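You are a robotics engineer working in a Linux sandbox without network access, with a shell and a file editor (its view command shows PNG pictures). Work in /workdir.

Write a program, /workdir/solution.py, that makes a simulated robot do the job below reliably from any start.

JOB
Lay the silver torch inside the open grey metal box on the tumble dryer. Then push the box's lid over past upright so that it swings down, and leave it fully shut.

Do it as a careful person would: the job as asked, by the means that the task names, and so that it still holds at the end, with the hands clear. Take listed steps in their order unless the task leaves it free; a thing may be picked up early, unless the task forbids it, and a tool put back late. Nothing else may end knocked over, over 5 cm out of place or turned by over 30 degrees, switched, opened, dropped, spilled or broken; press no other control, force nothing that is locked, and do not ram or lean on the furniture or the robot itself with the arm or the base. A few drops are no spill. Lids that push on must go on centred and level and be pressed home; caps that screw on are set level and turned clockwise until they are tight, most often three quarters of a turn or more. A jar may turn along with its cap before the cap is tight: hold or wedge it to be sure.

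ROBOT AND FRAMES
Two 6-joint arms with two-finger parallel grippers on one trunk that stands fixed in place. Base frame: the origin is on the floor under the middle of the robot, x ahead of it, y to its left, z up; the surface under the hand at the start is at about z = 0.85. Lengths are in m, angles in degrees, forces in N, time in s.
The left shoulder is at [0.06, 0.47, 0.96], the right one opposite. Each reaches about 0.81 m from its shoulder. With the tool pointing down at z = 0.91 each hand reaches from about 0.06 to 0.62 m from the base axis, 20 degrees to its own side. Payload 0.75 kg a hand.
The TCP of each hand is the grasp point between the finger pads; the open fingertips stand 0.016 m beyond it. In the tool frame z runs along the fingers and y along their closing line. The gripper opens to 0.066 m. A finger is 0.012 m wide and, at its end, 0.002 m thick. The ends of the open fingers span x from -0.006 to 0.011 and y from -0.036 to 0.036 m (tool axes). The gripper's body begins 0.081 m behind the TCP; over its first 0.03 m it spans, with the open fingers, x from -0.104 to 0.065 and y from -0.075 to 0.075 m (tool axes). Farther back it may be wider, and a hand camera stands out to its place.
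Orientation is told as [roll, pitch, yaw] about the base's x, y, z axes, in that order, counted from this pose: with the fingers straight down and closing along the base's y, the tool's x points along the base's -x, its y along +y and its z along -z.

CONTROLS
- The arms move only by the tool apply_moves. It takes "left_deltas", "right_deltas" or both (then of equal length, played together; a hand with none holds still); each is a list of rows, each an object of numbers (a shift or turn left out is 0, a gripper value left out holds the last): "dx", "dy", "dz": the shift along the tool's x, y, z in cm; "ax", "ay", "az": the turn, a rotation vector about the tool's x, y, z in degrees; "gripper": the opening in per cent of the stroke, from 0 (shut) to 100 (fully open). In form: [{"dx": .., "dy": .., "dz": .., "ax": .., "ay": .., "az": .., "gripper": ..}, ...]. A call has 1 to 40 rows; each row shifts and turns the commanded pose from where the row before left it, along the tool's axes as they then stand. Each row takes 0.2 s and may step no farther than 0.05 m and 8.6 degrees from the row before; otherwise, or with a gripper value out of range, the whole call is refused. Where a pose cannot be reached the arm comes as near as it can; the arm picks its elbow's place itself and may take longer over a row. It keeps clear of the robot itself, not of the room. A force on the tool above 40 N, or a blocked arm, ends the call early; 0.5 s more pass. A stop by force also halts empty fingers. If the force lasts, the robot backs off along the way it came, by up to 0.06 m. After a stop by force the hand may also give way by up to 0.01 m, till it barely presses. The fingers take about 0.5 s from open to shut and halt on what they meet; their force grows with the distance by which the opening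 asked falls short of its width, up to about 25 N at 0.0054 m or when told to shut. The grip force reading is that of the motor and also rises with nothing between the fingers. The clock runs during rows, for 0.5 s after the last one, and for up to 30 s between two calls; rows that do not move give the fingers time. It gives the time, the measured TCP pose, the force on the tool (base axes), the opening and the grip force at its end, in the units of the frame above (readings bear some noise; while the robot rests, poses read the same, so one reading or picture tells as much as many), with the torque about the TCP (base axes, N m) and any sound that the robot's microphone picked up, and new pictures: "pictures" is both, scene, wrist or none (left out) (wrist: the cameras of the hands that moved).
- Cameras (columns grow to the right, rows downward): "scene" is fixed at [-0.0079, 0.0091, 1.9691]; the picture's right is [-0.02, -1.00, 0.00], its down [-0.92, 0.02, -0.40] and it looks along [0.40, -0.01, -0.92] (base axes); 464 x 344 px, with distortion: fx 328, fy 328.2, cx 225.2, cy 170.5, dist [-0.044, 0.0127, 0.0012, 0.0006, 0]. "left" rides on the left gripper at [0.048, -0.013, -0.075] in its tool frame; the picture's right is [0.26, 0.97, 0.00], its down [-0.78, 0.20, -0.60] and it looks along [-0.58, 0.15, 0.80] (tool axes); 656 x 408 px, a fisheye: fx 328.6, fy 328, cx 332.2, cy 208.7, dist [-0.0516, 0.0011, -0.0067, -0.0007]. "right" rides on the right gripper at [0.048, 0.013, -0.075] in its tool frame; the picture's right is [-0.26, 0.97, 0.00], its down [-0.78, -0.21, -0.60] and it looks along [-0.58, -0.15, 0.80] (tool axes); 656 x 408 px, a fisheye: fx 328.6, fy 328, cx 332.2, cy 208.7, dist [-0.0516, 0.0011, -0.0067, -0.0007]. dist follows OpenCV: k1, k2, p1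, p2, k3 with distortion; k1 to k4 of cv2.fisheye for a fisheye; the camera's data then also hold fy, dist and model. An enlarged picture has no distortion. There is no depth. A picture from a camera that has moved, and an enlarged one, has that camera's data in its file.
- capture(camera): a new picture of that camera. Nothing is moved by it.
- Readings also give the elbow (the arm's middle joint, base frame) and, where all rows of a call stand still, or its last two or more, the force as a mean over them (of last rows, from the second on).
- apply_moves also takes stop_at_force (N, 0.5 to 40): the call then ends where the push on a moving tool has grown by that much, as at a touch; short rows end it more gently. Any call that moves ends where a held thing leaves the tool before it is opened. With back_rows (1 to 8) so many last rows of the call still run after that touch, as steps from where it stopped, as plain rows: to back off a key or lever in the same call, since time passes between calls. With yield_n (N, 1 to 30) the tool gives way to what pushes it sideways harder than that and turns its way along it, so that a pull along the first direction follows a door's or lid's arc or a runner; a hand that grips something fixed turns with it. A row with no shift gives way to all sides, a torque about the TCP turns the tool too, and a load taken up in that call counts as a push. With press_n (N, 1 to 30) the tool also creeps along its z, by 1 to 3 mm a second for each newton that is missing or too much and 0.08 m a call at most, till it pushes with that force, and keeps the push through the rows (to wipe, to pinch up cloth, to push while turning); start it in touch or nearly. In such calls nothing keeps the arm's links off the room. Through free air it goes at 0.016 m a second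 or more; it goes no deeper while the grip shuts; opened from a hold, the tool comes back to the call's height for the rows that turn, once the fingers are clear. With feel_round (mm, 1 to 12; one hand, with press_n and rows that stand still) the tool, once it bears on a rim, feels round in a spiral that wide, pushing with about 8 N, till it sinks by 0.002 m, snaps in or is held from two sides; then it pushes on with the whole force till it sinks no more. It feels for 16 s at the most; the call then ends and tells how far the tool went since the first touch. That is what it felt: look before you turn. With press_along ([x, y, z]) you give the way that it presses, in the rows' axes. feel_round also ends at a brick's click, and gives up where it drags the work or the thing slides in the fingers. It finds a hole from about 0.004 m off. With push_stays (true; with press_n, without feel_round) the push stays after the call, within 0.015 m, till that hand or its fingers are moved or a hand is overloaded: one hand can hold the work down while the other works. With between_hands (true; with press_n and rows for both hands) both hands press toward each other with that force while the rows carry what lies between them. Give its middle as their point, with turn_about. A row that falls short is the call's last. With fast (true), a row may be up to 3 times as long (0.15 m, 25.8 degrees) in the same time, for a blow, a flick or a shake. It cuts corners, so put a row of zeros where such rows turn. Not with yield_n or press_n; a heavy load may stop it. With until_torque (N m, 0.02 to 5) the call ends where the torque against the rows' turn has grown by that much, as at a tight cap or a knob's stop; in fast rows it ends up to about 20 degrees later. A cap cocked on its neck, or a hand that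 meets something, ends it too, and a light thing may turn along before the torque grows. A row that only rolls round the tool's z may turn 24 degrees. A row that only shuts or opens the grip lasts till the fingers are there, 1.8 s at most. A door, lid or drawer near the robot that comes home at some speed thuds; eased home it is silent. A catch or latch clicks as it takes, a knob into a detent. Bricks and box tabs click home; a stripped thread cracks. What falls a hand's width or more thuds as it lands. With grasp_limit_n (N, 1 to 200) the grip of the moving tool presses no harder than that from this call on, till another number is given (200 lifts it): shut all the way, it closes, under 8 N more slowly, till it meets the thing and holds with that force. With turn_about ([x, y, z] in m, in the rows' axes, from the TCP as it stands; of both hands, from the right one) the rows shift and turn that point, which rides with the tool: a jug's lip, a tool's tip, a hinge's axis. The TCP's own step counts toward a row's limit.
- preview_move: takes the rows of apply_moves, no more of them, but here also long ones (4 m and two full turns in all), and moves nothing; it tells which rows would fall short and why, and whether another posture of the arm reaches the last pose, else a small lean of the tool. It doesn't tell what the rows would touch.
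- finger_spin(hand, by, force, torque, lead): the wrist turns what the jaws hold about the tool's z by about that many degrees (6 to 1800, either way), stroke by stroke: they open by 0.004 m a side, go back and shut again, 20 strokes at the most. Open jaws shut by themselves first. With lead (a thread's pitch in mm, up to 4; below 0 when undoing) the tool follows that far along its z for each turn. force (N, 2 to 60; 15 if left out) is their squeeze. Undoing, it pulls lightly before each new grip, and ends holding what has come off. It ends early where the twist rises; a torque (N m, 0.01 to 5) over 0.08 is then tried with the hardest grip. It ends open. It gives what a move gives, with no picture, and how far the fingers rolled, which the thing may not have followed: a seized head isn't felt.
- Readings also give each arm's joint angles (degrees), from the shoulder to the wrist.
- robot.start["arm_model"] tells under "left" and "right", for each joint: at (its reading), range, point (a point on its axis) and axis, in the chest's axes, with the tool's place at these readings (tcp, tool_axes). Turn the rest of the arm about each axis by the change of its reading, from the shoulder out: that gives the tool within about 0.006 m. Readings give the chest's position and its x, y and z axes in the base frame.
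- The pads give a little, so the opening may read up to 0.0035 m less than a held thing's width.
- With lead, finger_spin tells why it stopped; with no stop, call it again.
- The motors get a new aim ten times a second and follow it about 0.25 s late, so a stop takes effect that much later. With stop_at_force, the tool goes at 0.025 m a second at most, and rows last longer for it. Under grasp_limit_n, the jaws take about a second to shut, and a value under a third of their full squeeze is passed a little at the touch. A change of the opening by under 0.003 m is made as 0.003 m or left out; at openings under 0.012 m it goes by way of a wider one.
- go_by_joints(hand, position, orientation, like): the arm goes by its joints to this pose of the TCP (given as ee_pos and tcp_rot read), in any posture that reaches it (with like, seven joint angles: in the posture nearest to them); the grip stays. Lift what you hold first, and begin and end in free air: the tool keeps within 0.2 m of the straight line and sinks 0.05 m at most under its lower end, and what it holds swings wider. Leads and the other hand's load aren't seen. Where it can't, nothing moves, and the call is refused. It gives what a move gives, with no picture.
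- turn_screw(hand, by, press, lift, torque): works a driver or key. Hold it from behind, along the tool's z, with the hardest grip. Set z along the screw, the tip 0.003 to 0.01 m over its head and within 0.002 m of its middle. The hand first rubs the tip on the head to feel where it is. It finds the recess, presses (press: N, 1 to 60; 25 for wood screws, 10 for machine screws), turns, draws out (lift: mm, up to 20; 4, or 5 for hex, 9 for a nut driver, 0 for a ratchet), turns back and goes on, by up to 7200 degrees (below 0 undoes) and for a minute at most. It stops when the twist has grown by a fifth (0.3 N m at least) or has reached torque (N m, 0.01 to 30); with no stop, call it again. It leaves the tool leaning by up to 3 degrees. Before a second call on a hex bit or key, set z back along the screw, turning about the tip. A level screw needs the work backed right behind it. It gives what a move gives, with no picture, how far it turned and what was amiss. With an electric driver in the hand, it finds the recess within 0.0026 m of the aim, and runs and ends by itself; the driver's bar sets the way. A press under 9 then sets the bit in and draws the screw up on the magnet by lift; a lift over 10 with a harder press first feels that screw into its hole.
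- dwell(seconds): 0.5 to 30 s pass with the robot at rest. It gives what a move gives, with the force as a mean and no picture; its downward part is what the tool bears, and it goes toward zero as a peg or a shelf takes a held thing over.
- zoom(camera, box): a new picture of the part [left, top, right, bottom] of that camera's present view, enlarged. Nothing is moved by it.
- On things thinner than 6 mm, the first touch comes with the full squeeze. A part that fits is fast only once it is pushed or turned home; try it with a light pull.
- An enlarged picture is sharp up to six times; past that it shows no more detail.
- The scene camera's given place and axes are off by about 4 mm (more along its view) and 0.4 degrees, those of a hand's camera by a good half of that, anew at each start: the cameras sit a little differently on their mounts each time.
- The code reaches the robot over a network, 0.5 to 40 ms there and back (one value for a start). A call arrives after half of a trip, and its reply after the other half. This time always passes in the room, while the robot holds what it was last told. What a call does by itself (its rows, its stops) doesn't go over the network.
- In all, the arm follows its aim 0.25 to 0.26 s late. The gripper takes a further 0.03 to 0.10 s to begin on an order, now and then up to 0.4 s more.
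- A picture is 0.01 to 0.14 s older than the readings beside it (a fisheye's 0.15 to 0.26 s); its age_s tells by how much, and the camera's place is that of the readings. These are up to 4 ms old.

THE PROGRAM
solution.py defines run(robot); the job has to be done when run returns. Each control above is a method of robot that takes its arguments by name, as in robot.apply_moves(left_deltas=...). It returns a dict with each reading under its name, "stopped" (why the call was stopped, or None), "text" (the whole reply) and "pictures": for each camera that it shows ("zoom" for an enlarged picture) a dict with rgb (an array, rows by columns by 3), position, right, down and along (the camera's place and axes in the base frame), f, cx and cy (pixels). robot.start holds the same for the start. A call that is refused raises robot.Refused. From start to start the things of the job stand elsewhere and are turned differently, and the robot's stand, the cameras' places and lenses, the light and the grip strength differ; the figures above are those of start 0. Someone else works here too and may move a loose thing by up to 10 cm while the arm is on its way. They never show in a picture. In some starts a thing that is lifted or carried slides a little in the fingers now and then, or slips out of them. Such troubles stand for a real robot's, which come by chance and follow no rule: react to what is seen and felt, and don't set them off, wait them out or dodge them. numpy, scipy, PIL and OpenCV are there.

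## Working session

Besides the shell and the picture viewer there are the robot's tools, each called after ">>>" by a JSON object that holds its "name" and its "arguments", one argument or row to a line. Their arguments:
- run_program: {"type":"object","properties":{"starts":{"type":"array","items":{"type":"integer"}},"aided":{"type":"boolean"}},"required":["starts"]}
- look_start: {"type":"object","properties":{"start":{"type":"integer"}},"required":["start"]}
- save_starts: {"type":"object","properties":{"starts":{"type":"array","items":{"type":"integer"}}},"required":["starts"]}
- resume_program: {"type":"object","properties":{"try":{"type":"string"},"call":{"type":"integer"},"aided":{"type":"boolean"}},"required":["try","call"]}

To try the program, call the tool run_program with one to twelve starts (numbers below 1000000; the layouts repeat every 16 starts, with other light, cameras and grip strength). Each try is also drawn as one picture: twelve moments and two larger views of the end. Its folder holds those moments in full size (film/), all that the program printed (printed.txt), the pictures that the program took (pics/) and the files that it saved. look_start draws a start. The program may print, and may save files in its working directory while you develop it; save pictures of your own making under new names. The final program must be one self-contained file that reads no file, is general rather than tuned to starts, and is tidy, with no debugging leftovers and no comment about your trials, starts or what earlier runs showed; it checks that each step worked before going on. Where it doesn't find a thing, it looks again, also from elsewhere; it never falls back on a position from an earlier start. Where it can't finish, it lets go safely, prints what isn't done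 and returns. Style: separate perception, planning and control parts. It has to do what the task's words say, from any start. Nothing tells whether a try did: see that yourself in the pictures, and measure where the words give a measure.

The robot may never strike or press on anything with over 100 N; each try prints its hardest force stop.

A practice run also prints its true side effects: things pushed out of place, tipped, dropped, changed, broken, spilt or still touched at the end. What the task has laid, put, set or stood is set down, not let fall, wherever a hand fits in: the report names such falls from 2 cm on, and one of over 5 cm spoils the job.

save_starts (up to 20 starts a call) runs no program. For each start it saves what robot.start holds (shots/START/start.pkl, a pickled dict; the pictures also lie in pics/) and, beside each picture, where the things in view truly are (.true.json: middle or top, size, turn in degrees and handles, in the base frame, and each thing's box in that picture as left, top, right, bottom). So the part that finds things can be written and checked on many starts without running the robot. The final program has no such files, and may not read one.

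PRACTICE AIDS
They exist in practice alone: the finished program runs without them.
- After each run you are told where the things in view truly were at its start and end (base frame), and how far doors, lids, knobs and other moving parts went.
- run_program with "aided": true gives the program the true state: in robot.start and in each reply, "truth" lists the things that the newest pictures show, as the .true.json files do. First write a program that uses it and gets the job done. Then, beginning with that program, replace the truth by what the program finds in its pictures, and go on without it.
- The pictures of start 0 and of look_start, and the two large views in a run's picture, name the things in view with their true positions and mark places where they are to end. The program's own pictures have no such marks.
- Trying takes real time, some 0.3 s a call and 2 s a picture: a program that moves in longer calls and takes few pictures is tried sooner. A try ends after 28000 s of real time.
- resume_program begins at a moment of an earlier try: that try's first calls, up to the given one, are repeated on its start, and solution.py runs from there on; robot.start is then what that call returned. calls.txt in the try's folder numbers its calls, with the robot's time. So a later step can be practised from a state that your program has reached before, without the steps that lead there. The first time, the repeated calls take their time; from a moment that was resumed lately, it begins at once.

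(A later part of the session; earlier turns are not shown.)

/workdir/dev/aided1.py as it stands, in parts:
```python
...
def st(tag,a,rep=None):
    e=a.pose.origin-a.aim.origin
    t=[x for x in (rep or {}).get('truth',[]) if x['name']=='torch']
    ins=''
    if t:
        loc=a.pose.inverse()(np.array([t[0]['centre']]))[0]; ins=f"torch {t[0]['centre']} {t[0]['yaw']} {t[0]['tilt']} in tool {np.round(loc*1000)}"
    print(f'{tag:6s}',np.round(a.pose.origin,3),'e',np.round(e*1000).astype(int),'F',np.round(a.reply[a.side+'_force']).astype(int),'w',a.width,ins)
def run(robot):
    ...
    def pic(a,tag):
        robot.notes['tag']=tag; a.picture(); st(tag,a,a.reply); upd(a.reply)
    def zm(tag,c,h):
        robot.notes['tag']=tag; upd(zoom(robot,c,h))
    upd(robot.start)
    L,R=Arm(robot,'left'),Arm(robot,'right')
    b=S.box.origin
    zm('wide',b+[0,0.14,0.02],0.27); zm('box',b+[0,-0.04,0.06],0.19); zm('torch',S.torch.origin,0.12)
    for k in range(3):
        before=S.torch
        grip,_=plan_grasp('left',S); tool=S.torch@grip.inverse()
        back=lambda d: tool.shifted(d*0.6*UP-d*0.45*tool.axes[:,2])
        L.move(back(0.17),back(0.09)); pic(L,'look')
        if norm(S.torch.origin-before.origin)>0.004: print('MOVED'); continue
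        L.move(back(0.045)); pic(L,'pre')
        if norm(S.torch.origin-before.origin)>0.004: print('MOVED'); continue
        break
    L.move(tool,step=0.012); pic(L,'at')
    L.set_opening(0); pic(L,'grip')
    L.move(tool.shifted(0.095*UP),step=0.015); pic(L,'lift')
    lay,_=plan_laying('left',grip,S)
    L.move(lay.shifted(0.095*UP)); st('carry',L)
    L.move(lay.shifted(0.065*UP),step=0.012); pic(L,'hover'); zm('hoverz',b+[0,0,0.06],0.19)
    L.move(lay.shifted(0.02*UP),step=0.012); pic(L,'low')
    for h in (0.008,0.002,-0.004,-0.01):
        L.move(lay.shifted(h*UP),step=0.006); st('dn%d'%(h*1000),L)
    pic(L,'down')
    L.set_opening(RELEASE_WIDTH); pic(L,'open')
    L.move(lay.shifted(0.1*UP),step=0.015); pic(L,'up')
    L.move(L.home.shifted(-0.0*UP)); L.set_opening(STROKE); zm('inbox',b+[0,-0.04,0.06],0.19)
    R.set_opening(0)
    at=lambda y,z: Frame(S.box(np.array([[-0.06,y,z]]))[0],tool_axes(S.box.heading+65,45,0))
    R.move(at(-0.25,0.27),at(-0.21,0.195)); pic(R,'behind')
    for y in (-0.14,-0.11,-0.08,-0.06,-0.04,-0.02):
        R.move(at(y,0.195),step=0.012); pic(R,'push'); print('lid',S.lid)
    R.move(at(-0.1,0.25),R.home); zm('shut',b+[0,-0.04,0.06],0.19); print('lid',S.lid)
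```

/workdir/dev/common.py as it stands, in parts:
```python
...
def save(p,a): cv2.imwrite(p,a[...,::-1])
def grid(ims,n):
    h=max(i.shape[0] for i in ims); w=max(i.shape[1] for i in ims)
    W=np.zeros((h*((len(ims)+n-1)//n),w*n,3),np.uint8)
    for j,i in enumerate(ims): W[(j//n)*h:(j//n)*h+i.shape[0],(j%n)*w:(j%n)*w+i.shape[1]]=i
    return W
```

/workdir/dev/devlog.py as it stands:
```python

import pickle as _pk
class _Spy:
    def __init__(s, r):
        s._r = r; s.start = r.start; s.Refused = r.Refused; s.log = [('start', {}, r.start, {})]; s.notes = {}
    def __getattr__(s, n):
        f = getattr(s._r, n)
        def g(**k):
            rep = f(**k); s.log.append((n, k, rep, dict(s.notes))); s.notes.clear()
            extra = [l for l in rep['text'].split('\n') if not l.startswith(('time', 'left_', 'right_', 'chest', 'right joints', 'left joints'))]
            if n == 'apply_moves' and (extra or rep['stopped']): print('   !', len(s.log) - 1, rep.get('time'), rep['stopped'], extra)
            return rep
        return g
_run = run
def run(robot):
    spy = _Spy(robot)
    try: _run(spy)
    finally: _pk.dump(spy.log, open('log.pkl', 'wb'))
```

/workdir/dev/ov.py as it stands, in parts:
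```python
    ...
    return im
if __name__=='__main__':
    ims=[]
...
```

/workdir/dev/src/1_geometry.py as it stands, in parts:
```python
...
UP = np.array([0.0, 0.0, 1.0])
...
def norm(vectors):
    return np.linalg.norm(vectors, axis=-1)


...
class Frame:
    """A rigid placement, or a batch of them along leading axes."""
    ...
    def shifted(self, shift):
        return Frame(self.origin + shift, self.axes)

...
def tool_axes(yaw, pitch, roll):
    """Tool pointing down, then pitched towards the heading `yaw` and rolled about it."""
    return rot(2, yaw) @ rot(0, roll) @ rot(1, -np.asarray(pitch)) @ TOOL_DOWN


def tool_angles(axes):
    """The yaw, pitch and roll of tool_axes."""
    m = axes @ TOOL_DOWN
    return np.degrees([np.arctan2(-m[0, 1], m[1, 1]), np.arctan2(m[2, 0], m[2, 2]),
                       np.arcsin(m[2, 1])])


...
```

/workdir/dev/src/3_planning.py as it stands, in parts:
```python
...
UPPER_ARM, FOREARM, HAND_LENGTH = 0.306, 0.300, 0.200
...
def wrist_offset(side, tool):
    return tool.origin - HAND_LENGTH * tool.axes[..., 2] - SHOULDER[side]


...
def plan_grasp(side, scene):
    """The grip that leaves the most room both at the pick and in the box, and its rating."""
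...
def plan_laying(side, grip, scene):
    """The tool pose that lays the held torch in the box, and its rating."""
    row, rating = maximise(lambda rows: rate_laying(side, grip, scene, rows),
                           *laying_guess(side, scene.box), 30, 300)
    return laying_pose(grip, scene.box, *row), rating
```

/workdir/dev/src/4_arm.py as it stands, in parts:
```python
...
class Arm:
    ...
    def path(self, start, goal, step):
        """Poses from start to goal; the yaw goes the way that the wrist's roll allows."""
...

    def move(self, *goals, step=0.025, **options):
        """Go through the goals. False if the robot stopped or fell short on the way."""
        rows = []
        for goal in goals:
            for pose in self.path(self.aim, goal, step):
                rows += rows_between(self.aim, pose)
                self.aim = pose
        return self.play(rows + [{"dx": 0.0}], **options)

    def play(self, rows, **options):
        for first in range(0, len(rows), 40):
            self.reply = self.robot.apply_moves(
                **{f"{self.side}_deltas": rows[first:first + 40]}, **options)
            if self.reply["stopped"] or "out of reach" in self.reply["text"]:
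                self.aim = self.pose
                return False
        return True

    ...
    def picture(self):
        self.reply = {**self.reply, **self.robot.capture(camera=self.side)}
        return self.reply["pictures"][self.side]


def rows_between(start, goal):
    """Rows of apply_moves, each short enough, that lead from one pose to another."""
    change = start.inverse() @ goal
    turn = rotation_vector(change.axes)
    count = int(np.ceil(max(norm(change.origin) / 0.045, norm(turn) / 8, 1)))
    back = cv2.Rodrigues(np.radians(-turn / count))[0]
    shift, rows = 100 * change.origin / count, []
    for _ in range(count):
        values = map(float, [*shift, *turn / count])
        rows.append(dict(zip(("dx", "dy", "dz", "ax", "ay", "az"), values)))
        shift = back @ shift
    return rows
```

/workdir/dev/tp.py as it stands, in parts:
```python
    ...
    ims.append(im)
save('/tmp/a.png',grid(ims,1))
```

>>> {"name": "run_program", "arguments": {
  "starts": [11,1],
  "aided": true
}}

```text
start 11: the program ran to its end; ended at 49 s after 48 calls; force stops 1, the hardest at 40 N; side effects: cash box lid is still touched; picture: runs/004_start11/film.png
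truly, at the start (base frame, m): torch middle [0.469, 0.108, 0.872], turned 174.0 degrees; cash box top [0.545, -0.059, 0.854], turned 180.0 degrees; cash box lid middle [0.545, -0.189, 0.984], turned to 105.0 degrees (shut 0.0, open 105.0); washing machine program dial middle [0.396, -0.545, 0.776], turned to -0.0 degrees (shut 0.0, open 315.0); pink towel middle [0.488, 0.845, 1.173], its own corners [[0.508, 0.708, 1.055], [0.5, 0.962, 1.061], [0.483, 0.972, 1.056], [0.476, 0.723, 1.061]], 14% lying open; washing machine soap drawer middle [0.487, -0.364, 0.77], slid to 0.0 (shut 0.0, open 0.2)
truly, at the end (base frame, m): torch middle [0.55, -0.06, 0.876], turned 161.0 degrees; cash box top [0.547, -0.049, 0.854], turned -168.0 degrees; cash box lid middle [0.558, -0.102, 0.989], turned to 54.9 degrees (shut 0.0, open 105.0); cash box middle [0.547, -0.049, 0.877], turned -168.0 degrees; peg jaw middle [0.658, 0.134, 0.86], turned to -0.0 degrees (shut 0.0, open 14.0); tumble dryer power button middle [0.384, -0.04, 0.76], slid to -0.0 (shut 0.0, open 0.002); clothes peg middle [0.665, 0.13, 0.86], turned 91.0 degrees; peg jaw middle [0.677, 0.134, 0.86], turned to -0.0 degrees (shut 0.0, open 14.0); clothes peg middle [0.684, 0.13, 0.86], turned 91.0 degrees; tumble dryer start button middle [0.384, -0.145, 0.76], slid to -0.0 (shut 0.0, open 0.002); peg basket middle [0.7, 0.13, 0.886], turned 90.0 degrees; peg jaw middle [0.696, 0.134, 0.86], turned to -0.0 degrees (shut 0.0, open 14.0); clothes peg middle [0.703, 0.13, 0.86], turned 91.0 degrees; peg jaw middle [0.715, 0.134, 0.86], turned to -0.0 degrees (shut 0.0, open 14.0); clothes peg middle [0.722, 0.13, 0.86], turned 91.0 degrees; peg jaw middle [0.734, 0.134, 0.86], turned to -0.0 degrees (shut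 0.0, open 14.0)
truly, parts that move: cash box lid turns from 0 (shut) to 105 (open) degrees: 105 at the start, 53.7 to 105 on the way, 54.9 at the end; washing machine program dial turns from 0 (shut) to 315 (open) degrees: -0 at the start, -0 to -0 on the way, -0 at the end; washing machine soap drawer slides from 0 (shut) to 200 (open) mm: 0 at the start, 0 to 0 on the way, 0 at the end; tumble dryer program dial turns from 0 (shut) to 315 (open) degrees: -0 at the start, -0 to -0 on the way, -0 at the end; peg jaw turns from 0 (shut) to 14 (open) degrees: -0 at the start, -0 to -0 on the way, -0 at the end; tumble dryer power button slides from 0 (shut) to 2 (open) mm: -0 at the start, -0 to -0 on the way, -0 at the end; peg jaw turns from 0 (shut) to 14 (open) degrees: -0 at the start, -0 to -0 on the way, -0 at the end; tumble dryer water tank slides from 0 (shut) to 200 (open) mm: 0 at the start, 0 to 0 on the way, 0 at the end
1] w 0.0292 
dn2    [ 0.543 -0.067  0.879] e [ 1  2 -2] F [-14  18   4] w 0.0292 
dn-4   [ 0.544 -0.068  0.878] e [2 1 3] F [-11  15   7] w 0.0292 
dn-10  [ 0.545 -0.07   0.878] e [3 0 9] F [ 1 -2  9] w 0.0292 
down   [ 0.545 -0.07   0.878] e [3 0 9] F [ 1 -2  9] w 0.0292 torch [0.545, -0.069, 0.876] 149.0 1 in tool [2. 0. 1.]
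open   [ 0.545 -0.068  0.872] e [3 1 3] F [-19  26   4] w 0.046 torch [0.545, -0.069, 0.876] 149.0 0 in tool [-3. -1. -2.]
up     [ 0.541 -0.07   0.944] e [  0  -1 -35] F [ 18 -26  -1] w 0.046 torch [0.545, -0.069, 0.876] 149.0 0 in tool [49.  2. 47.]
   ! 29 27.1 stopped in row 2 (left hand): the force on the tool passed its limit at 40 N (the readings are from after the stop); the commanded pose is now the measured one ['stops so far: 1, the hardest at 40 N', 'stopped in row 2 (left hand): the force on the tool passed its limit at 40 N (the readings are from after the stop); the commanded pose is now the measured one']
   ! 30 28.4 None ['stops so far: 1, the hardest at 40 N']
   ! 32 29.9 None ['stops so far: 1, the hardest at 40 N']
   ! 33 35.3 None ['stops so far: 1, the hardest at 40 N']
behind [ 0.486 -0.272  1.047] e [ 1 -3  2] F [2 0 6] w 0.0 torch [0.545, -0.069, 0.876] 149.0 0 in tool [-27.  34. 269.]
   ! 35 37.2 None ['stops so far: 1, the hardest at 40 N']
push   [ 0.484 -0.203  1.042] e [-1 -4 -3] F [-13  -8  -4] w 0.0 torch [0.545, -0.069, 0.876] 149.0 0 in tool [ 11.   1. 222.]
lid 97.8
   ! 37 38.5 None ['stops so far: 1, the hardest at 40 N']
push   [ 0.486 -0.173  1.041] e [ 1 -4 -4] F [-14  -9  -2] w 0.0 torch [0.545, -0.069, 0.876] 149.0 0 in tool [ 30. -10. 201.]
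lid 84.6
   ! 39 39.9 None ['stops so far: 1, the hardest at 40 N']
push   [ 0.485 -0.143  1.041] e [ 0 -4 -4] F [-13  -8  -4] w 0.0 torch [0.545, -0.069, 0.876] 149.0 0 in tool [ 49. -24. 183.]
lid 61.0
   ! 41 41.0 None ['stops so far: 1, the hardest at 40 N']
push   [ 0.485 -0.123  1.041] e [ 0 -4 -4] F [-13  -9  -3] w 0.0 torch [0.545, -0.069, 0.876] 149.0 0 in tool [ 62. -32. 170.]
lid 61.0
   ! 43 42.2 None ['stops so far: 1, the hardest at 40 N']
push   [ 0.489 -0.111  1.042] e [  4 -12  -3] F [-13 -16  -3] w 0.0 torch [0.548, -0.071, 0.876] 151.0 0 in tool [ 71. -34. 162.]
lid 57.5
   ! 45 43.3 None ['stops so far: 1, the hardest at 40 N']
push   [ 0.498 -0.096  1.042] e [  9 -14  -3] F [-15 -17  -4] w 0.0 torch [0.551, -0.059, 0.876] 161.0 0 in tool [ 76. -32. 159.]
lid 53.7
   ! 47 49.0 None ['stops so far: 1, the hardest at 40 N']
lid 54.9

start 1: the program ran to its end; ended at 58 s after 48 calls; force stops 0; side effects: none; picture: runs/004_start1/film.png
truly, at the start (base frame, m): torch middle [0.383, 0.326, 0.872], turned -139.0 degrees; cash box top [0.445, -0.009, 0.854], turned 180.0 degrees; cash box lid middle [0.445, -0.139, 0.984], turned to 105.0 degrees (shut 0.0, open 105.0); washing machine program dial middle [0.296, -0.495, 0.776], turned to -0.0 degrees (shut 0.0, open 315.0); clothes peg middle [0.548, 0.348, 0.855], turned -45.0 degrees; tumble dryer water tank middle [0.358, 0.348, 0.768], slid to 0.0 (shut 0.0, open 0.2); peg jaw middle [0.555, 0.35, 0.855], turned to -0.0 degrees (shut 0.0, open 14.0); washing machine soap drawer middle [0.387, -0.314, 0.77], slid to 0.0 (shut 0.0, open 0.2); pink towel middle [0.388, 0.895, 1.173], its own corners [[0.408, 0.758, 1.055], [0.4, 1.012, 1.061], [0.383, 1.022, 1.056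], [0.376, 0.773, 1.061]], 14% lying open; starch bottle middle [0.69, -0.474, 0.97], turned -77.0 degrees; clothes peg middle [0.592, 0.329, 0.855], turned -70.0 degrees; peg jaw middle [0.6, 0.328, 0.855], turned to -0.0 degrees (shut 0.0, open 14.0)
truly, at the end (base frame, m): torch middle [0.443, -0.017, 0.876], turned -5.0 degrees; cash box top [0.445, -0.009, 0.854], turned -180.0 degrees; cash box lid middle [0.445, -0.007, 0.926], turned to -0.0 degrees (shut 0.0, open 105.0); washing machine program dial middle [0.296, -0.495, 0.776], turned to -0.0 degrees (shut 0.0, open 315.0); clothes peg middle [0.548, 0.348, 0.855], turned -45.0 degrees; tumble dryer water tank middle [0.358, 0.348, 0.768], slid to 0.0 (shut 0.0, open 0.2); peg jaw middle [0.555, 0.35, 0.855], turned to -0.0 degrees (shut 0.0, open 14.0); washing machine soap drawer middle [0.387, -0.314, 0.77], slid to 0.0 (shut 0.0, open 0.2); clothes peg middle [0.592, 0.329, 0.855], turned -70.0 degrees; starch bottle middle [0.69, -0.474, 0.97], turned -77.0 degrees; peg jaw middle [0.6, 0.328, 0.855], turned to -0.0 degrees (shut 0.0, open 14.0)
truly, parts that move: cash box lid turns from 0 (shut) to 105 (open) degrees: 105 at the start, -0 to 105 on the way, -0 at the end; washing machine program dial turns from 0 (shut) to 315 (open) degrees: -0 at the start, -0 to -0 on the way, -0 at the end; tumble dryer water tank slides from 0 (shut) to 200 (open) mm: 0 at the start, 0 to 0 on the way, 0 at the end; peg jaw turns from 0 (shut) to 14 (open) degrees: -0 at the start, -0 to -0 on the way, -0 at the end; washing machine soap drawer slides from 0 (shut) to 200 (open) mm: 0 at the start, 0 to 0 on the way, 0 at the end; peg jaw turns from 0 (shut) to 14 (open) degrees: -0 at the start, -0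 to -0 on the way, -0 at the end; peg jaw turns from 0 (shut) to 14 (open) degrees: -0 at the start, -0 to -0 on the way, -0 at the end; peg jaw turns from 0 (shut) to 14 (open) degrees: -0 at the start, -0 to -0 on the way, -0 at the end
659 torch [0.383, 0.326, 0.872] -139.0 0 in tool [  3.  -2. 102.]
pre    [0.399 0.339 0.924] e [2 1 4] F [2 1 5] w 0.0659 torch [0.383, 0.326, 0.872] -139.0 0 in tool [-5. -1. 56.]
at     [0.396 0.335 0.877] e [3 1 4] F [3 0 6] w 0.0659 torch [0.383, 0.326, 0.872] -139.0 0 in tool [-13.  -2.  10.]
grip   [0.395 0.335 0.876] e [3 1 2] F [-7  3  3] w 0.0294 torch [0.386, 0.321, 0.872] -140.0 1 in tool [-14.   4.   9.]
lift   [0.392 0.335 0.955] e [ -1   1 -14] F [  1   0 -11] w 0.0294 torch [0.381, 0.32, 0.951] -140.0 4 in tool [-16.   4.   9.]
carry  [ 0.433 -0.001  0.964] e [ 0  1 -8] F [-17  27  -8] w 0.0294 
hover  [ 0.434 -0.002  0.937] e [ 1  0 -6] F [-10  16  -3] w 0.0294 torch [0.442, -0.009, 0.935] -3.0 10 in tool [-7. -7.  5.]
low    [ 0.433 -0.002  0.894] e [ 0  0 -4] F [ 1 -3  5] w 0.0294 torch [0.442, -0.01, 0.892] -3.0 10 in tool [-8. -8.  5.]
dn8    [ 0.433 -0.002  0.883] e [ 0  0 -3] F [ 2 -4  5] w 0.0294 
dn2    [ 0.434 -0.002  0.879] e [ 1  0 -1] F [ 4 -5  6] w 0.0292 
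dn-4   [ 0.435 -0.003  0.878] e [ 2 -1  4] F [ 1 -2 10] w 0.0292 
dn-10  [ 0.437 -0.005  0.878] e [ 4 -2 10] F [ 10 -16  17] w 0.0292 
down   [ 0.437 -0.005  0.878] e [ 4 -2 10] F [ 10 -16  17] w 0.0292 torch [0.445, -0.012, 0.877] -2.0 11 in tool [-8. -7.  4.]
open   [ 0.435 -0.003  0.871] e [ 3 -1  3] F [ 10 -17  13] w 0.0462 torch [0.445, -0.019, 0.876] -3.0 0 in tool [-11. -16.  -1.]
up     [ 0.433 -0.001  0.947] e [  1   1 -31] F [ 10 -14  -3] w 0.0462 torch [0.444, -0.017, 0.876] -5.0 0 in tool [ 12. -16.  71.]
behind [ 0.386 -0.22   1.048] e [ 1 -1  3] F [ 1 -2  7] w 0.0 torch [0.444, -0.017, 0.876] -5.0 0 in tool [-26.  35. 269.]
push   [ 0.383 -0.152  1.042] e [-2 -3 -3] F [-10 -10  -3] w 0.0 torch [0.444, -0.017, 0.876] -5.0 0 in tool [ 10.   2. 222.]
lid 98.5
push   [ 0.384 -0.122  1.042] e [-1 -3 -3] F [ -9 -11  -3] w 0.0 torch [0.444, -0.017, 0.876] -5.0 0 in tool [ 30. -10. 203.]
lid 86.0
push   [ 0.383 -0.092  1.041] e [-2 -3 -4] F [-10 -11  -3] w 0.0 torch [0.444, -0.017, 0.876] -5.0 0 in tool [ 48. -23. 184.]
lid 73.4
   ! 41 50.3 None ['heard: click']
push   [ 0.384 -0.072  1.042] e [-2 -3 -3] F [-10 -11  -3] w 0.0 torch [0.443, -0.017, 0.876] -5.0 0 in tool [ 61. -30. 171.]
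lid -0.0
push   [ 0.385 -0.052  1.042] e [ 0 -3 -3] F [ -9 -11  -5] w 0.0 torch [0.443, -0.017, 0.876] -5.0 0 in tool [ 75. -38. 158.]
lid -0.0
push   [ 0.385 -0.032  1.041] e [ 0 -3 -4] F [ -9 -13  -5] w 0.0 torch [0.443, -0.017, 0.876] -5.0 0 in tool [ 88. -46. 145.]
lid -0.0
lid -0.0
```

```bash
cd /workdir/dev; head -12 ../runs/004_start11/printed.txt; cat > show.py <<'E'
from common import *
import sys
def load(run): return pickle.load(open(f'/workdir/runs/{run}/log.pkl','rb'))
def pics(run):
    for i,(n,k,rep,notes) in enumerate(load(run)):
        if n=='start': continue
        for c,q in rep.get('pictures',{}).items(): yield i,notes.get('tag',''),c,q,rep
if __name__=='__main__':
    ims=[]
    for run in sys.argv[1].split(','):
        for i,tag,c,q,rep in pics(run):
            if tag in sys.argv[2].split(','):
                im=q['rgb'].copy(); cv2.putText(im,f'{run[4:]} {i} {tag}',(5,15),0,0.6,(255,255,0)); ims.append(im)
    g=grid(ims,int(sys.argv[3])); s=float(sys.argv[4]) if len(sys.argv)>4 else 1
    save('/tmp/a.png',cv2.resize(g,None,fx=s,fy=s,interpolation=cv2.INTER_AREA))
E
python show.py 004_start11,004_start1 look,pre,lift,hover,hoverz,open 4 0.8
```

```text
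look   [0.44  0.111 0.959] e [0 0 2] F [ 2 -4  6] w 0.066 torch [0.469, 0.108, 0.872] 174.0 0 in tool [41.  0. 82.]
pre    [0.456 0.109 0.918] e [ 1 -1  2] F [ 1 -4  5] w 0.066 torch [0.469, 0.108, 0.872] 174.0 0 in tool [24.  1. 42.]
at     [0.468 0.11  0.874] e [-1  2 -1] F [-6  6  5] w 0.066 torch [0.469, 0.108, 0.872] 174.0 0 in tool [ 0. -2.  2.]
grip   [0.469 0.109 0.874] e [ 0  1 -1] F [-8 10  3] w 0.0292 torch [0.469, 0.109, 0.872] 174.0 0 in tool [ 1. -0.  1.]
lift   [0.468 0.111 0.941] e [ -2   3 -28] F [  0   2 -12] w 0.0292 torch [0.468, 0.111, 0.939] 175.0 2 in tool [1. 0. 2.]
carry  [ 0.539 -0.067  0.961] e [ -3   3 -13] F [-22  27  -5] w 0.0292 
hover  [ 0.541 -0.066  0.931] e [  0   3 -13] F [-23  31  -5] w 0.0292 torch [0.541, -0.067, 0.929] 148.0 4 in tool [ 1. -0.  2.]
low    [ 0.542 -0.065  0.887] e [  0   4 -12] F [-20  28  -1] w 0.0292 torch [0.542, -0.065, 0.885] 149.0 2 in tool [1. 0. 1.]
dn8    [ 0.543 -0.067  0.879] e [ 1  2 -8] F [-16  22   1] w 0.0292 
dn2    [ 0.543 -0.067  0.879] e [ 1  2 -2] F [-14  18   4] w 0.0292 
dn-4   [ 0.544 -0.068  0.878] e [2 1 3] F [-11  15   7] w 0.0292 
dn-10  [ 0.545 -0.07   0.878] e [3 0 9] F [ 1 -2  9] w 0.0292 
```

View /tmp/a.png

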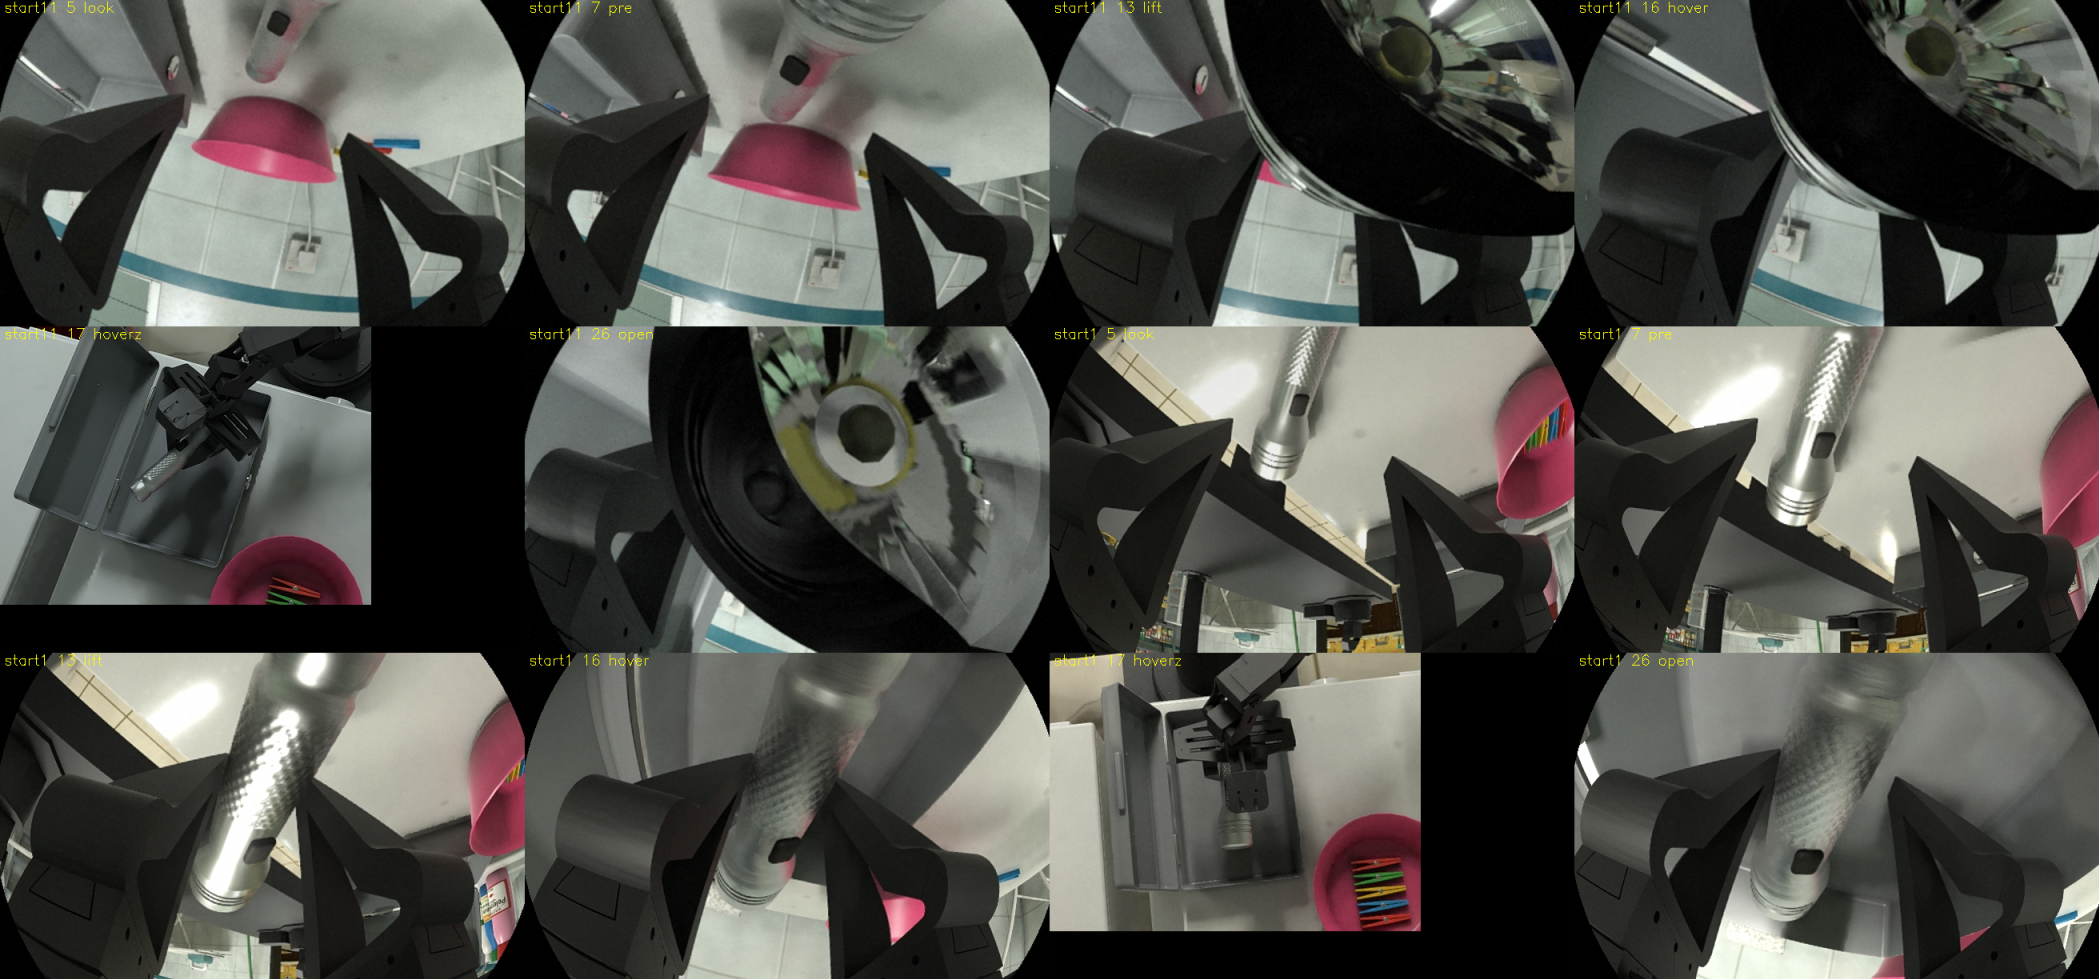

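```bash
cd /workdir/dev; python - <<'E'
s=open('src/4_arm.py').read()
a=s.index('    def move(self'); b=s.index('    def play(self')
s=s[:a]+'''    def move(self, *goals, step=0.025, **options):
        """Go through the goals. False if the robot stopped or fell short on the way."""
        rows = []
        for goal in goals:
            for pose in self.path(self.aim, goal, step):
                rows += rows_between(self.aim, pose, elbow_rows(self.side, self.aim, pose))
                self.aim = pose
        return self.play(rows + [{"dx": 0.0}], **options)

    def travel(self, *goals, step=0.025):
        """Move through free air. A stop there comes from the joints' friction: go on slower."""
        for goal in goals:
            if not any(self.move(goal, step=step / slower) for slower in (1, 2, 4, 4)):
                return False
        return True

'''+s[b:]
s=s.replace('def rows_between(start, goal):','''def elbow_rows(side, start, goal):
    """Rows needed to turn a nearly straight elbow slowly, as its friction reads as force."""
    spans = np.array([norm(wrist_offset(side, tool)) for tool in (start, goal)])
    bends = 2 * np.degrees(np.arccos(np.minimum(spans / (UPPER_ARM + FOREARM), 1)))
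    return abs(bends[1] - bends[0]) / np.interp(bends.min(), (25, 40, 60), (1, 2.5, 10))


def rows_between(start, goal, at_least):''').replace('norm(turn) / 8, 1)','norm(turn) / 8, at_least, 1)')
open('src/4_arm.py','w').write(s)
s=open('aided1.py').read()
s=s.replace('L.move(','L.travel(').replace('R.move(','R.travel(')
s=s.replace("""    for k in range(3):
""","""    grip,_=plan_grasp('left',S); lay,_=plan_laying('left',grip,S); ya=tool_angles(lay.axes)
    L.travel(Frame(b+[-0.17,0.17,0.2],tool_axes(-50,10,0))); pic(L,'cal0')
    L.travel(Frame(b+[-0.13,0.06,0.16],tool_axes(ya[0],ya[1],0))); pic(L,'cal1')
    L.travel(Frame(b+[-0.08,0.02,0.11],tool_axes(ya[0],ya[1],0))); pic(L,'cal2')
    L.travel(L.aim.shifted(0.06*UP))
    for k in range(3):
""")
s=s.replace("for h in (0.008,0.002,-0.004,-0.01):","for h in (0.008,0.002,-0.004):").replace("; pic(L,'low')","").replace("pic(L,'down')","").replace("; pic(L,'at')","").replace("; pic(L,'up')","")
s=s.replace("for y in (-0.14,-0.11,-0.08,-0.06,-0.04,-0.02):","for y in (-0.03,):").replace("R.travel(at(-0.25,0.27),at(-0.21,0.195)); pic(R,'behind')","R.travel(Frame(b+[-0.2,-0.3,0.25],tool_axes(45,15,0))); pic(R,'rcal');R.travel(at(-0.21,0.195)); pic(R,'behind')")
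s=s.replace("R.travel(at(-0.1,0.25),R.home);","R.travel(Frame(b+[-0.22,-0.1,0.16],tool_axes(25,25,0)));pic(R,'rshut');R.travel(R.home);")
s=s.replace("    print(f'{tag:6s}'","    if tag in ('grip','lift','hover','open') or tag[:2]=='dn': print(f'{tag:6s}'")
open('aided1.py','w').write(s)
s=open('devlog.py').read()
s=s.replace("('time', 'left_'","('stops so far', 'stopped in', 'time', 'left_'")
open('devlog.py','w').write(s)
E
sed -i 's/    finally: _pk.dump/    finally: print = _print; _pk.dump/; s/^_run = run/_run = run\n_print = print\n_out = open("out.txt", "w")\ndef print(*a): _print(*a, file=_out, flush=True)/; s/finally: print = _print; /finally: /' devlog.py
cat src/1_geometry.py src/3_planning.py src/4_arm.py aided1.py devlog.py > ../solution.py
```

```text
(no output)
```

>>> {"name": "run_program", "arguments": {
  "starts": [16,18,20,22,25,29,30,31],
  "aided": true
}}

```text
start 16: the program ran to its end; ended at 76 s after 47 calls; force stops 1, the hardest at 40 N; side effects: none; picture: runs/005_start16/film.png
truly, at the start (base frame, m): torch middle [0.375, 0.19, 0.872], turned 84.0 degrees; cash box top [0.445, -0.059, 0.854], turned 180.0 degrees; cash box lid middle [0.445, -0.189, 0.984], turned to 105.0 degrees (shut 0.0, open 105.0); pink towel middle [0.388, 0.845, 1.173], its own corners [[0.408, 0.708, 1.055], [0.4, 0.962, 1.061], [0.383, 0.972, 1.056], [0.376, 0.723, 1.061]], 14% lying open; washing machine program dial middle [0.296, -0.545, 0.776], turned to -0.0 degrees (shut 0.0, open 315.0); washing machine soap drawer middle [0.387, -0.364, 0.77], slid to 0.0 (shut 0.0, open 0.2); tumble dryer water tank middle [0.358, 0.298, 0.768], slid to 0.0 (shut 0.0, open 0.2); clothes peg middle [0.548, 0.298, 0.855],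 turned -45.0 degrees; peg jaw middle [0.555, 0.3, 0.855], turned to -0.0 degrees (shut 0.0, open 14.0); laundry liquid bottle middle [0.693, -0.432, 0.97], turned -91.0 degrees; starch bottle middle [0.69, -0.524, 0.97], turned -77.0 degrees
truly, at the end (base frame, m): torch middle [0.437, -0.07, 0.876], turned -19.0 degrees; cash box lid middle [0.445, -0.057, 0.926], turned to -0.0 degrees (shut 0.0, open 105.0); washing machine program dial middle [0.296, -0.545, 0.776], turned to -0.0 degrees (shut 0.0, open 315.0); washing machine soap drawer middle [0.387, -0.364, 0.77], slid to 0.0 (shut 0.0, open 0.2); tumble dryer water tank middle [0.358, 0.298, 0.768], slid to 0.0 (shut 0.0, open 0.2); clothes peg middle [0.548, 0.298, 0.855], turned -45.0 degrees; peg jaw middle [0.555, 0.3, 0.855], turned to -0.0 degrees (shut 0.0, open 14.0)
truly, parts that move: cash box lid turns from 0 (shut) to 105 (open) degrees: 105 at the start, -0 to 105 on the way, -0 at the end; washing machine program dial turns from 0 (shut) to 315 (open) degrees: -0 at the start, -0 to -0 on the way, -0 at the end; washing machine soap drawer slides from 0 (shut) to 200 (open) mm: 0 at the start, 0 to 0 on the way, 0 at the end; tumble dryer water tank slides from 0 (shut) to 200 (open) mm: 0 at the start, 0 to 0 on the way, 0 at the end; peg jaw turns from 0 (shut) to 14 (open) degrees: -0 at the start, -0 to -0 on the way, -0 at the end; tumble dryer program dial turns from 0 (shut) to 315 (open) degrees: -0 at the start, -0 to -0 on the way, -0 at the end; tumble dryer power button slides from 0 (shut) to 2 (open) mm: -0 at the start, -0 to -0 on the way, -0 at the end; peg jaw turns from 0 (shut) to 14 (open) degrees: -0 at the start, -0 to -0 on the way, -0 at the end

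start 18: the program ran to its end; ended at 73 s after 45 calls; force stops 0; side effects: none; picture: runs/005_start18/film.png
truly, at the start (base frame, m): torch middle [0.495, 0.321, 0.872], turned -110.0 degrees; cash box top [0.545, 0.041, 0.854], turned 180.0 degrees; cash box lid middle [0.545, -0.089, 0.984], turned to 105.0 degrees (shut 0.0, open 105.0); washing machine program dial middle [0.396, -0.445, 0.776], turned to -0.0 degrees (shut 0.0, open 315.0); tumble dryer water tank middle [0.458, 0.398, 0.768], slid to 0.0 (shut 0.0, open 0.2)
truly, at the end (base frame, m): torch middle [0.543, 0.034, 0.876], turned -3.0 degrees; cash box top [0.545, 0.041, 0.854], turned -180.0 degrees; cash box lid middle [0.545, 0.043, 0.926], turned to -0.0 degrees (shut 0.0, open 105.0); washing machine program dial middle [0.396, -0.445, 0.776], turned to -0.0 degrees (shut 0.0, open 315.0); tumble dryer water tank middle [0.458, 0.398, 0.768], slid to 0.0 (shut 0.0, open 0.2)
truly, parts that move: cash box lid turns from 0 (shut) to 105 (open) degrees: 105 at the start, -0 to 105 on the way, -0 at the end; washing machine program dial turns from 0 (shut) to 315 (open) degrees: -0 at the start, -0 to -0 on the way, -0 at the end; tumble dryer water tank slides from 0 (shut) to 200 (open) mm: 0 at the start, 0 to 0 on the way, 0 at the end; tumble dryer program dial turns from 0 (shut) to 315 (open) degrees: -0 at the start, -0 to -0 on the way, -0 at the end; tumble dryer power button slides from 0 (shut) to 2 (open) mm: -0 at the start, -0 to -0 on the way, -0 at the end; peg jaw turns from 0 (shut) to 14 (open) degrees: -0 at the start, -0 to -0 on the way, -0 at the end; peg jaw turns from 0 (shut) to 14 (open) degrees: -0 at the start, -0 to -0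 on the way, -0 at the end; peg jaw turns from 0 (shut) to 14 (open) degrees: -0 at the start, -0 to -0 on the way, -0 at the end

start 20: the program ran to its end; ended at 75 s after 47 calls; force stops 1, the hardest at 40 N; side effects: none; picture: runs/005_start20/film.png
truly, at the start (base frame, m): torch middle [0.395, 0.092, 0.872], turned 60.0 degrees; cash box top [0.495, -0.059, 0.854], turned 180.0 degrees; cash box lid middle [0.495, -0.189, 0.984], turned to 105.0 degrees (shut 0.0, open 105.0); washing machine program dial middle [0.346, -0.545, 0.776], turned to -0.0 degrees (shut 0.0, open 315.0); pink towel middle [0.438, 0.845, 1.173], its own corners [[0.458, 0.708, 1.055], [0.45, 0.962, 1.061], [0.433, 0.972, 1.056], [0.426, 0.723, 1.061]], 14% lying open; washing machine soap drawer middle [0.437, -0.364, 0.77], slid to 0.0 (shut 0.0, open 0.2); tumble dryer water tank middle [0.408, 0.298, 0.768], slid to 0.0 (shut 0.0, open 0.2)
truly, at the end (base frame, m): torch middle [0.49, -0.067, 0.876], turned 153.0 degrees; cash box lid middle [0.495, -0.057, 0.926], turned to -0.0 degrees (shut 0.0, open 105.0); washing machine program dial middle [0.346, -0.545, 0.776], turned to -0.0 degrees (shut 0.0, open 315.0); washing machine soap drawer middle [0.437, -0.364, 0.77], slid to 0.0 (shut 0.0, open 0.2); tumble dryer water tank middle [0.408, 0.298, 0.768], slid to 0.0 (shut 0.0, open 0.2)
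truly, parts that move: cash box lid turns from 0 (shut) to 105 (open) degrees: 105 at the start, -0 to 105 on the way, -0 at the end; washing machine program dial turns from 0 (shut) to 315 (open) degrees: -0 at the start, -0 to -0 on the way, -0 at the end; washing machine soap drawer slides from 0 (shut) to 200 (open) mm: 0 at the start, 0 to 0 on the way, 0 at the end; tumble dryer water tank slides from 0 (shut) to 200 (open) mm: 0 at the start, 0 to 0 on the way, 0 at the end; tumble dryer program dial turns from 0 (shut) to 315 (open) degrees: -0 at the start, -0 to -0 on the way, -0 at the end; tumble dryer power button slides from 0 (shut) to 2 (open) mm: -0 at the start, -0 to -0 on the way, -0 at the end; peg jaw turns from 0 (shut) to 14 (open) degrees: -0 at the start, -0 to -0 on the way, -0 at the end; peg jaw turns from 0 (shut) to 14 (open) degrees: -0 at the start, -0 to -0 on the way, -0 at the end

start 22: the program ran to its end; ended at 72 s after 45 calls; force stops 0; side effects: none; picture: runs/005_start22/film.png
truly, at the start (base frame, m): torch middle [0.482, 0.311, 0.872], turned 36.0 degrees; cash box top [0.545, -0.009, 0.854], turned 180.0 degrees; cash box lid middle [0.545, -0.139, 0.984], turned to 105.0 degrees (shut 0.0, open 105.0); washing machine program dial middle [0.396, -0.495, 0.776], turned to -0.0 degrees (shut 0.0, open 315.0); tumble dryer water tank middle [0.458, 0.348, 0.768], slid to 0.0 (shut 0.0, open 0.2)
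truly, at the end (base frame, m): torch middle [0.532, -0.032, 0.876], turned -18.0 degrees; cash box top [0.545, -0.009, 0.854], turned 180.0 degrees; cash box lid middle [0.545, -0.007, 0.926], turned to -0.0 degrees (shut 0.0, open 105.0); washing machine program dial middle [0.396, -0.495, 0.776], turned to -0.0 degrees (shut 0.0, open 315.0); tumble dryer water tank middle [0.458, 0.348, 0.768], slid to 0.0 (shut 0.0, open 0.2)
truly, parts that move: cash box lid turns from 0 (shut) to 105 (open) degrees: 105 at the start, -0 to 105 on the way, -0 at the end; washing machine program dial turns from 0 (shut) to 315 (open) degrees: -0 at the start, -0 to -0 on the way, -0 at the end; tumble dryer water tank slides from 0 (shut) to 200 (open) mm: 0 at the start, 0 to 0 on the way, 0 at the end; tumble dryer program dial turns from 0 (shut) to 315 (open) degrees: -0 at the start, -0 to -0 on the way, -0 at the end; tumble dryer power button slides from 0 (shut) to 2 (open) mm: -0 at the start, -0 to -0 on the way, -0 at the end; peg jaw turns from 0 (shut) to 14 (open) degrees: -0 at the start, -0 to -0 on the way, -0 at the end; peg jaw turns from 0 (shut) to 14 (open) degrees: -0 at the start, -0 to -0 on the way, -0 at the end; peg jaw turns from 0 (shut) to 14 (open) degrees: -0 at the start, -0 to -0 on the way, -0 at the end

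start 25: the program ran to its end; ended at 76 s after 45 calls; force stops 0; side effects: none; picture: runs/005_start25/film.png
truly, at the start (base frame, m): torch middle [0.351, 0.249, 0.872], turned -87.0 degrees; cash box top [0.445, -0.059, 0.854], turned 180.0 degrees; cash box lid middle [0.445, -0.189, 0.984], turned to 105.0 degrees (shut 0.0, open 105.0); pink towel middle [0.388, 0.845, 1.173], its own corners [[0.408, 0.708, 1.055], [0.4, 0.962, 1.061], [0.383, 0.972, 1.056], [0.376, 0.723, 1.061]], 14% lying open; washing machine program dial middle [0.296, -0.545, 0.776], turned to -0.0 degrees (shut 0.0, open 315.0); washing machine soap drawer middle [0.387, -0.364, 0.77], slid to 0.0 (shut 0.0, open 0.2); tumble dryer water tank middle [0.358, 0.298, 0.768], slid to 0.0 (shut 0.0, open 0.2); clothes peg middle [0.548, 0.298, 0.855], turned -45.0 degrees; peg jaw middle [0.555, 0.3, 0.855], turned to -0.0 degrees (shut 0.0, open 14.0); laundry liquid bottle middle [0.693, -0.432, 0.97], turned -91.0 degrees; starch bottle middle [0.69, -0.524, 0.97], turned -77.0 degrees
truly, at the end (base frame, m): torch middle [0.434, -0.071, 0.876], turned -19.0 degrees; cash box lid middle [0.445, -0.057, 0.926], turned to -0.0 degrees (shut 0.0, open 105.0); washing machine program dial middle [0.296, -0.545, 0.776], turned to -0.0 degrees (shut 0.0, open 315.0); washing machine soap drawer middle [0.387, -0.364, 0.77], slid to 0.0 (shut 0.0, open 0.2); tumble dryer water tank middle [0.358, 0.298, 0.768], slid to 0.0 (shut 0.0, open 0.2); clothes peg middle [0.548, 0.298, 0.855], turned -45.0 degrees; peg jaw middle [0.555, 0.3, 0.855], turned to -0.0 degrees (shut 0.0, open 14.0); laundry liquid bottle middle [0.693, -0.432, 0.97], turned -91.0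 degrees
truly, parts that move: cash box lid turns from 0 (shut) to 105 (open) degrees: 105 at the start, -0 to 105 on the way, -0 at the end; washing machine program dial turns from 0 (shut) to 315 (open) degrees: -0 at the start, -0 to -0 on the way, -0 at the end; washing machine soap drawer slides from 0 (shut) to 200 (open) mm: 0 at the start, 0 to 0 on the way, 0 at the end; tumble dryer water tank slides from 0 (shut) to 200 (open) mm: 0 at the start, 0 to 0 on the way, 0 at the end; peg jaw turns from 0 (shut) to 14 (open) degrees: -0 at the start, -0 to -0 on the way, -0 at the end; tumble dryer program dial turns from 0 (shut) to 315 (open) degrees: -0 at the start, -0 to -0 on the way, -0 at the end; tumble dryer power button slides from 0 (shut) to 2 (open) mm: -0 at the start, -0 to -0 on the way, -0 at the end; peg jaw turns from 0 (shut) to 14 (open) degrees: -0 at the start, -0 to -0 on the way, -0 at the end

start 29: the program ran to its end; ended at 73 s after 45 calls; force stops 0; side effects: none; picture: runs/005_start29/film.png
truly, at the start (base frame, m): torch middle [0.407, 0.235, 0.872], turned 14.0 degrees; cash box top [0.495, 0.041, 0.854], turned 180.0 degrees; cash box lid middle [0.495, -0.089, 0.984], turned to 105.0 degrees (shut 0.0, open 105.0); washing machine program dial middle [0.346, -0.445, 0.776], turned to -0.0 degrees (shut 0.0, open 315.0); tumble dryer water tank middle [0.408, 0.398, 0.768], slid to 0.0 (shut 0.0, open 0.2); clothes peg middle [0.598, 0.398, 0.855], turned -45.0 degrees; peg jaw middle [0.605, 0.4, 0.855], turned to -0.0 degrees (shut 0.0, open 14.0)
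truly, at the end (base frame, m): torch middle [0.503, 0.039, 0.876], turned 179.0 degrees; cash box top [0.495, 0.041, 0.854], turned 180.0 degrees; cash box lid middle [0.495, 0.043, 0.926], turned to -0.0 degrees (shut 0.0, open 105.0); washing machine program dial middle [0.346, -0.445, 0.776], turned to -0.0 degrees (shut 0.0, open 315.0); tumble dryer water tank middle [0.408, 0.398, 0.768], slid to 0.0 (shut 0.0, open 0.2); clothes peg middle [0.598, 0.398, 0.855], turned -45.0 degrees; peg jaw middle [0.605, 0.4, 0.855], turned to -0.0 degrees (shut 0.0, open 14.0)
truly, parts that move: cash box lid turns from 0 (shut) to 105 (open) degrees: 105 at the start, -0 to 105 on the way, -0 at the end; washing machine program dial turns from 0 (shut) to 315 (open) degrees: -0 at the start, -0 to -0 on the way, -0 at the end; tumble dryer water tank slides from 0 (shut) to 200 (open) mm: 0 at the start, 0 to 0 on the way, 0 at the end; peg jaw turns from 0 (shut) to 14 (open) degrees: -0 at the start, -0 to -0 on the way, -0 at the end; tumble dryer program dial turns from 0 (shut) to 315 (open) degrees: -0 at the start, -0 to -0 on the way, -0 at the end; tumble dryer power button slides from 0 (shut) to 2 (open) mm: -0 at the start, -0 to -0 on the way, -0 at the end; peg jaw turns from 0 (shut) to 14 (open) degrees: -0 at the start, -0 to -0 on the way, -0 at the end; peg jaw turns from 0 (shut) to 14 (open) degrees: -0 at the start, -0 to -0 on the way, -0 at the end

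start 30: the program ran to its end; ended at 68 s after 45 calls; force stops 0; side effects: none; picture: runs/005_start30/film.png
truly, at the start (base frame, m): torch middle [0.487, 0.137, 0.872], turned 18.0 degrees; cash box top [0.544, -0.014, 0.854], turned 179.0 degrees; cash box lid middle [0.543, -0.144, 0.984], turned to 105.0 degrees (shut 0.0, open 105.0); washing machine program dial middle [0.396, -0.495, 0.776], turned to -0.0 degrees (shut 0.0, open 315.0); tumble dryer water tank middle [0.458, 0.348, 0.768], slid to 0.0 (shut 0.0, open 0.2)
truly, at the end (base frame, m): torch middle [0.529, -0.019, 0.876], turned -17.0 degrees; cash box lid middle [0.545, -0.012, 0.926], turned to -0.0 degrees (shut 0.0, open 105.0); washing machine program dial middle [0.396, -0.495, 0.776], turned to -0.0 degrees (shut 0.0, open 315.0)
truly, parts that move: cash box lid turns from 0 (shut) to 105 (open) degrees: 105 at the start, -0 to 105 on the way, -0 at the end; washing machine program dial turns from 0 (shut) to 315 (open) degrees: -0 at the start, -0 to -0 on the way, -0 at the end; tumble dryer water tank slides from 0 (shut) to 200 (open) mm: 0 at the start, 0 to 0 on the way, 0 at the end; tumble dryer program dial turns from 0 (shut) to 315 (open) degrees: -0 at the start, -0 to -0 on the way, -0 at the end; tumble dryer power button slides from 0 (shut) to 2 (open) mm: -0 at the start, -0 to -0 on the way, -0 at the end; peg jaw turns from 0 (shut) to 14 (open) degrees: -0 at the start, -0 to -0 on the way, -0 at the end; peg jaw turns from 0 (shut) to 14 (open) degrees: -0 at the start, -0 to -0 on the way, -0 at the end; peg jaw turns from 0 (shut) to 14 (open) degrees: -0 at the start, -0 to -0 on the way, -0 at the end

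start 31: the program ran to its end; ended at 66 s after 45 calls; force stops 0; side effects: none; picture: runs/005_start31/film.png
truly, at the start (base frame, m): torch middle [0.48, 0.125, 0.872], turned 176.0 degrees; cash box top [0.545, -0.059, 0.854], turned 180.0 degrees; cash box lid middle [0.545, -0.189, 0.984], turned to 105.0 degrees (shut 0.0, open 105.0); washing machine program dial middle [0.396, -0.545, 0.776], turned to -0.0 degrees (shut 0.0, open 315.0); pink towel middle [0.488, 0.845, 1.173], its own corners [[0.508, 0.708, 1.055], [0.5, 0.962, 1.061], [0.483, 0.972, 1.056], [0.476, 0.723, 1.061]], 14% lying open; washing machine soap drawer middle [0.487, -0.364, 0.77], slid to 0.0 (shut 0.0, open 0.2)
truly, at the end (base frame, m): torch middle [0.549, -0.072, 0.876], turned 148.0 degrees; cash box lid middle [0.545, -0.057, 0.926], turned to -0.0 degrees (shut 0.0, open 105.0); washing machine program dial middle [0.396, -0.545, 0.776], turned to -0.0 degrees (shut 0.0, open 315.0); washing machine soap drawer middle [0.487, -0.364, 0.77], slid to 0.0 (shut 0.0, open 0.2); tumble dryer water tank middle [0.458, 0.298, 0.768], slid to 0.0 (shut 0.0, open 0.2)
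truly, parts that move: cash box lid turns from 0 (shut) to 105 (open) degrees: 105 at the start, -0 to 105 on the way, -0 at the end; washing machine program dial turns from 0 (shut) to 315 (open) degrees: -0 at the start, -0 to -0 on the way, -0 at the end; washing machine soap drawer slides from 0 (shut) to 200 (open) mm: 0 at the start, 0 to 0 on the way, 0 at the end; tumble dryer program dial turns from 0 (shut) to 315 (open) degrees: -0 at the start, -0 to -0 on the way, -0 at the end; tumble dryer power button slides from 0 (shut) to 2 (open) mm: -0 at the start, -0 to -0 on the way, -0 at the end; peg jaw turns from 0 (shut) to 14 (open) degrees: -0 at the start, -0 to -0 on the way, -0 at the end; tumble dryer water tank slides from 0 (shut) to 200 (open) mm: 0 at the start, 0 to 0 on the way, 0 at the end; peg jaw turns from 0 (shut) to 14 (open) degrees: -0 at the start, -0 to -0 on the way, -0 at the end
```

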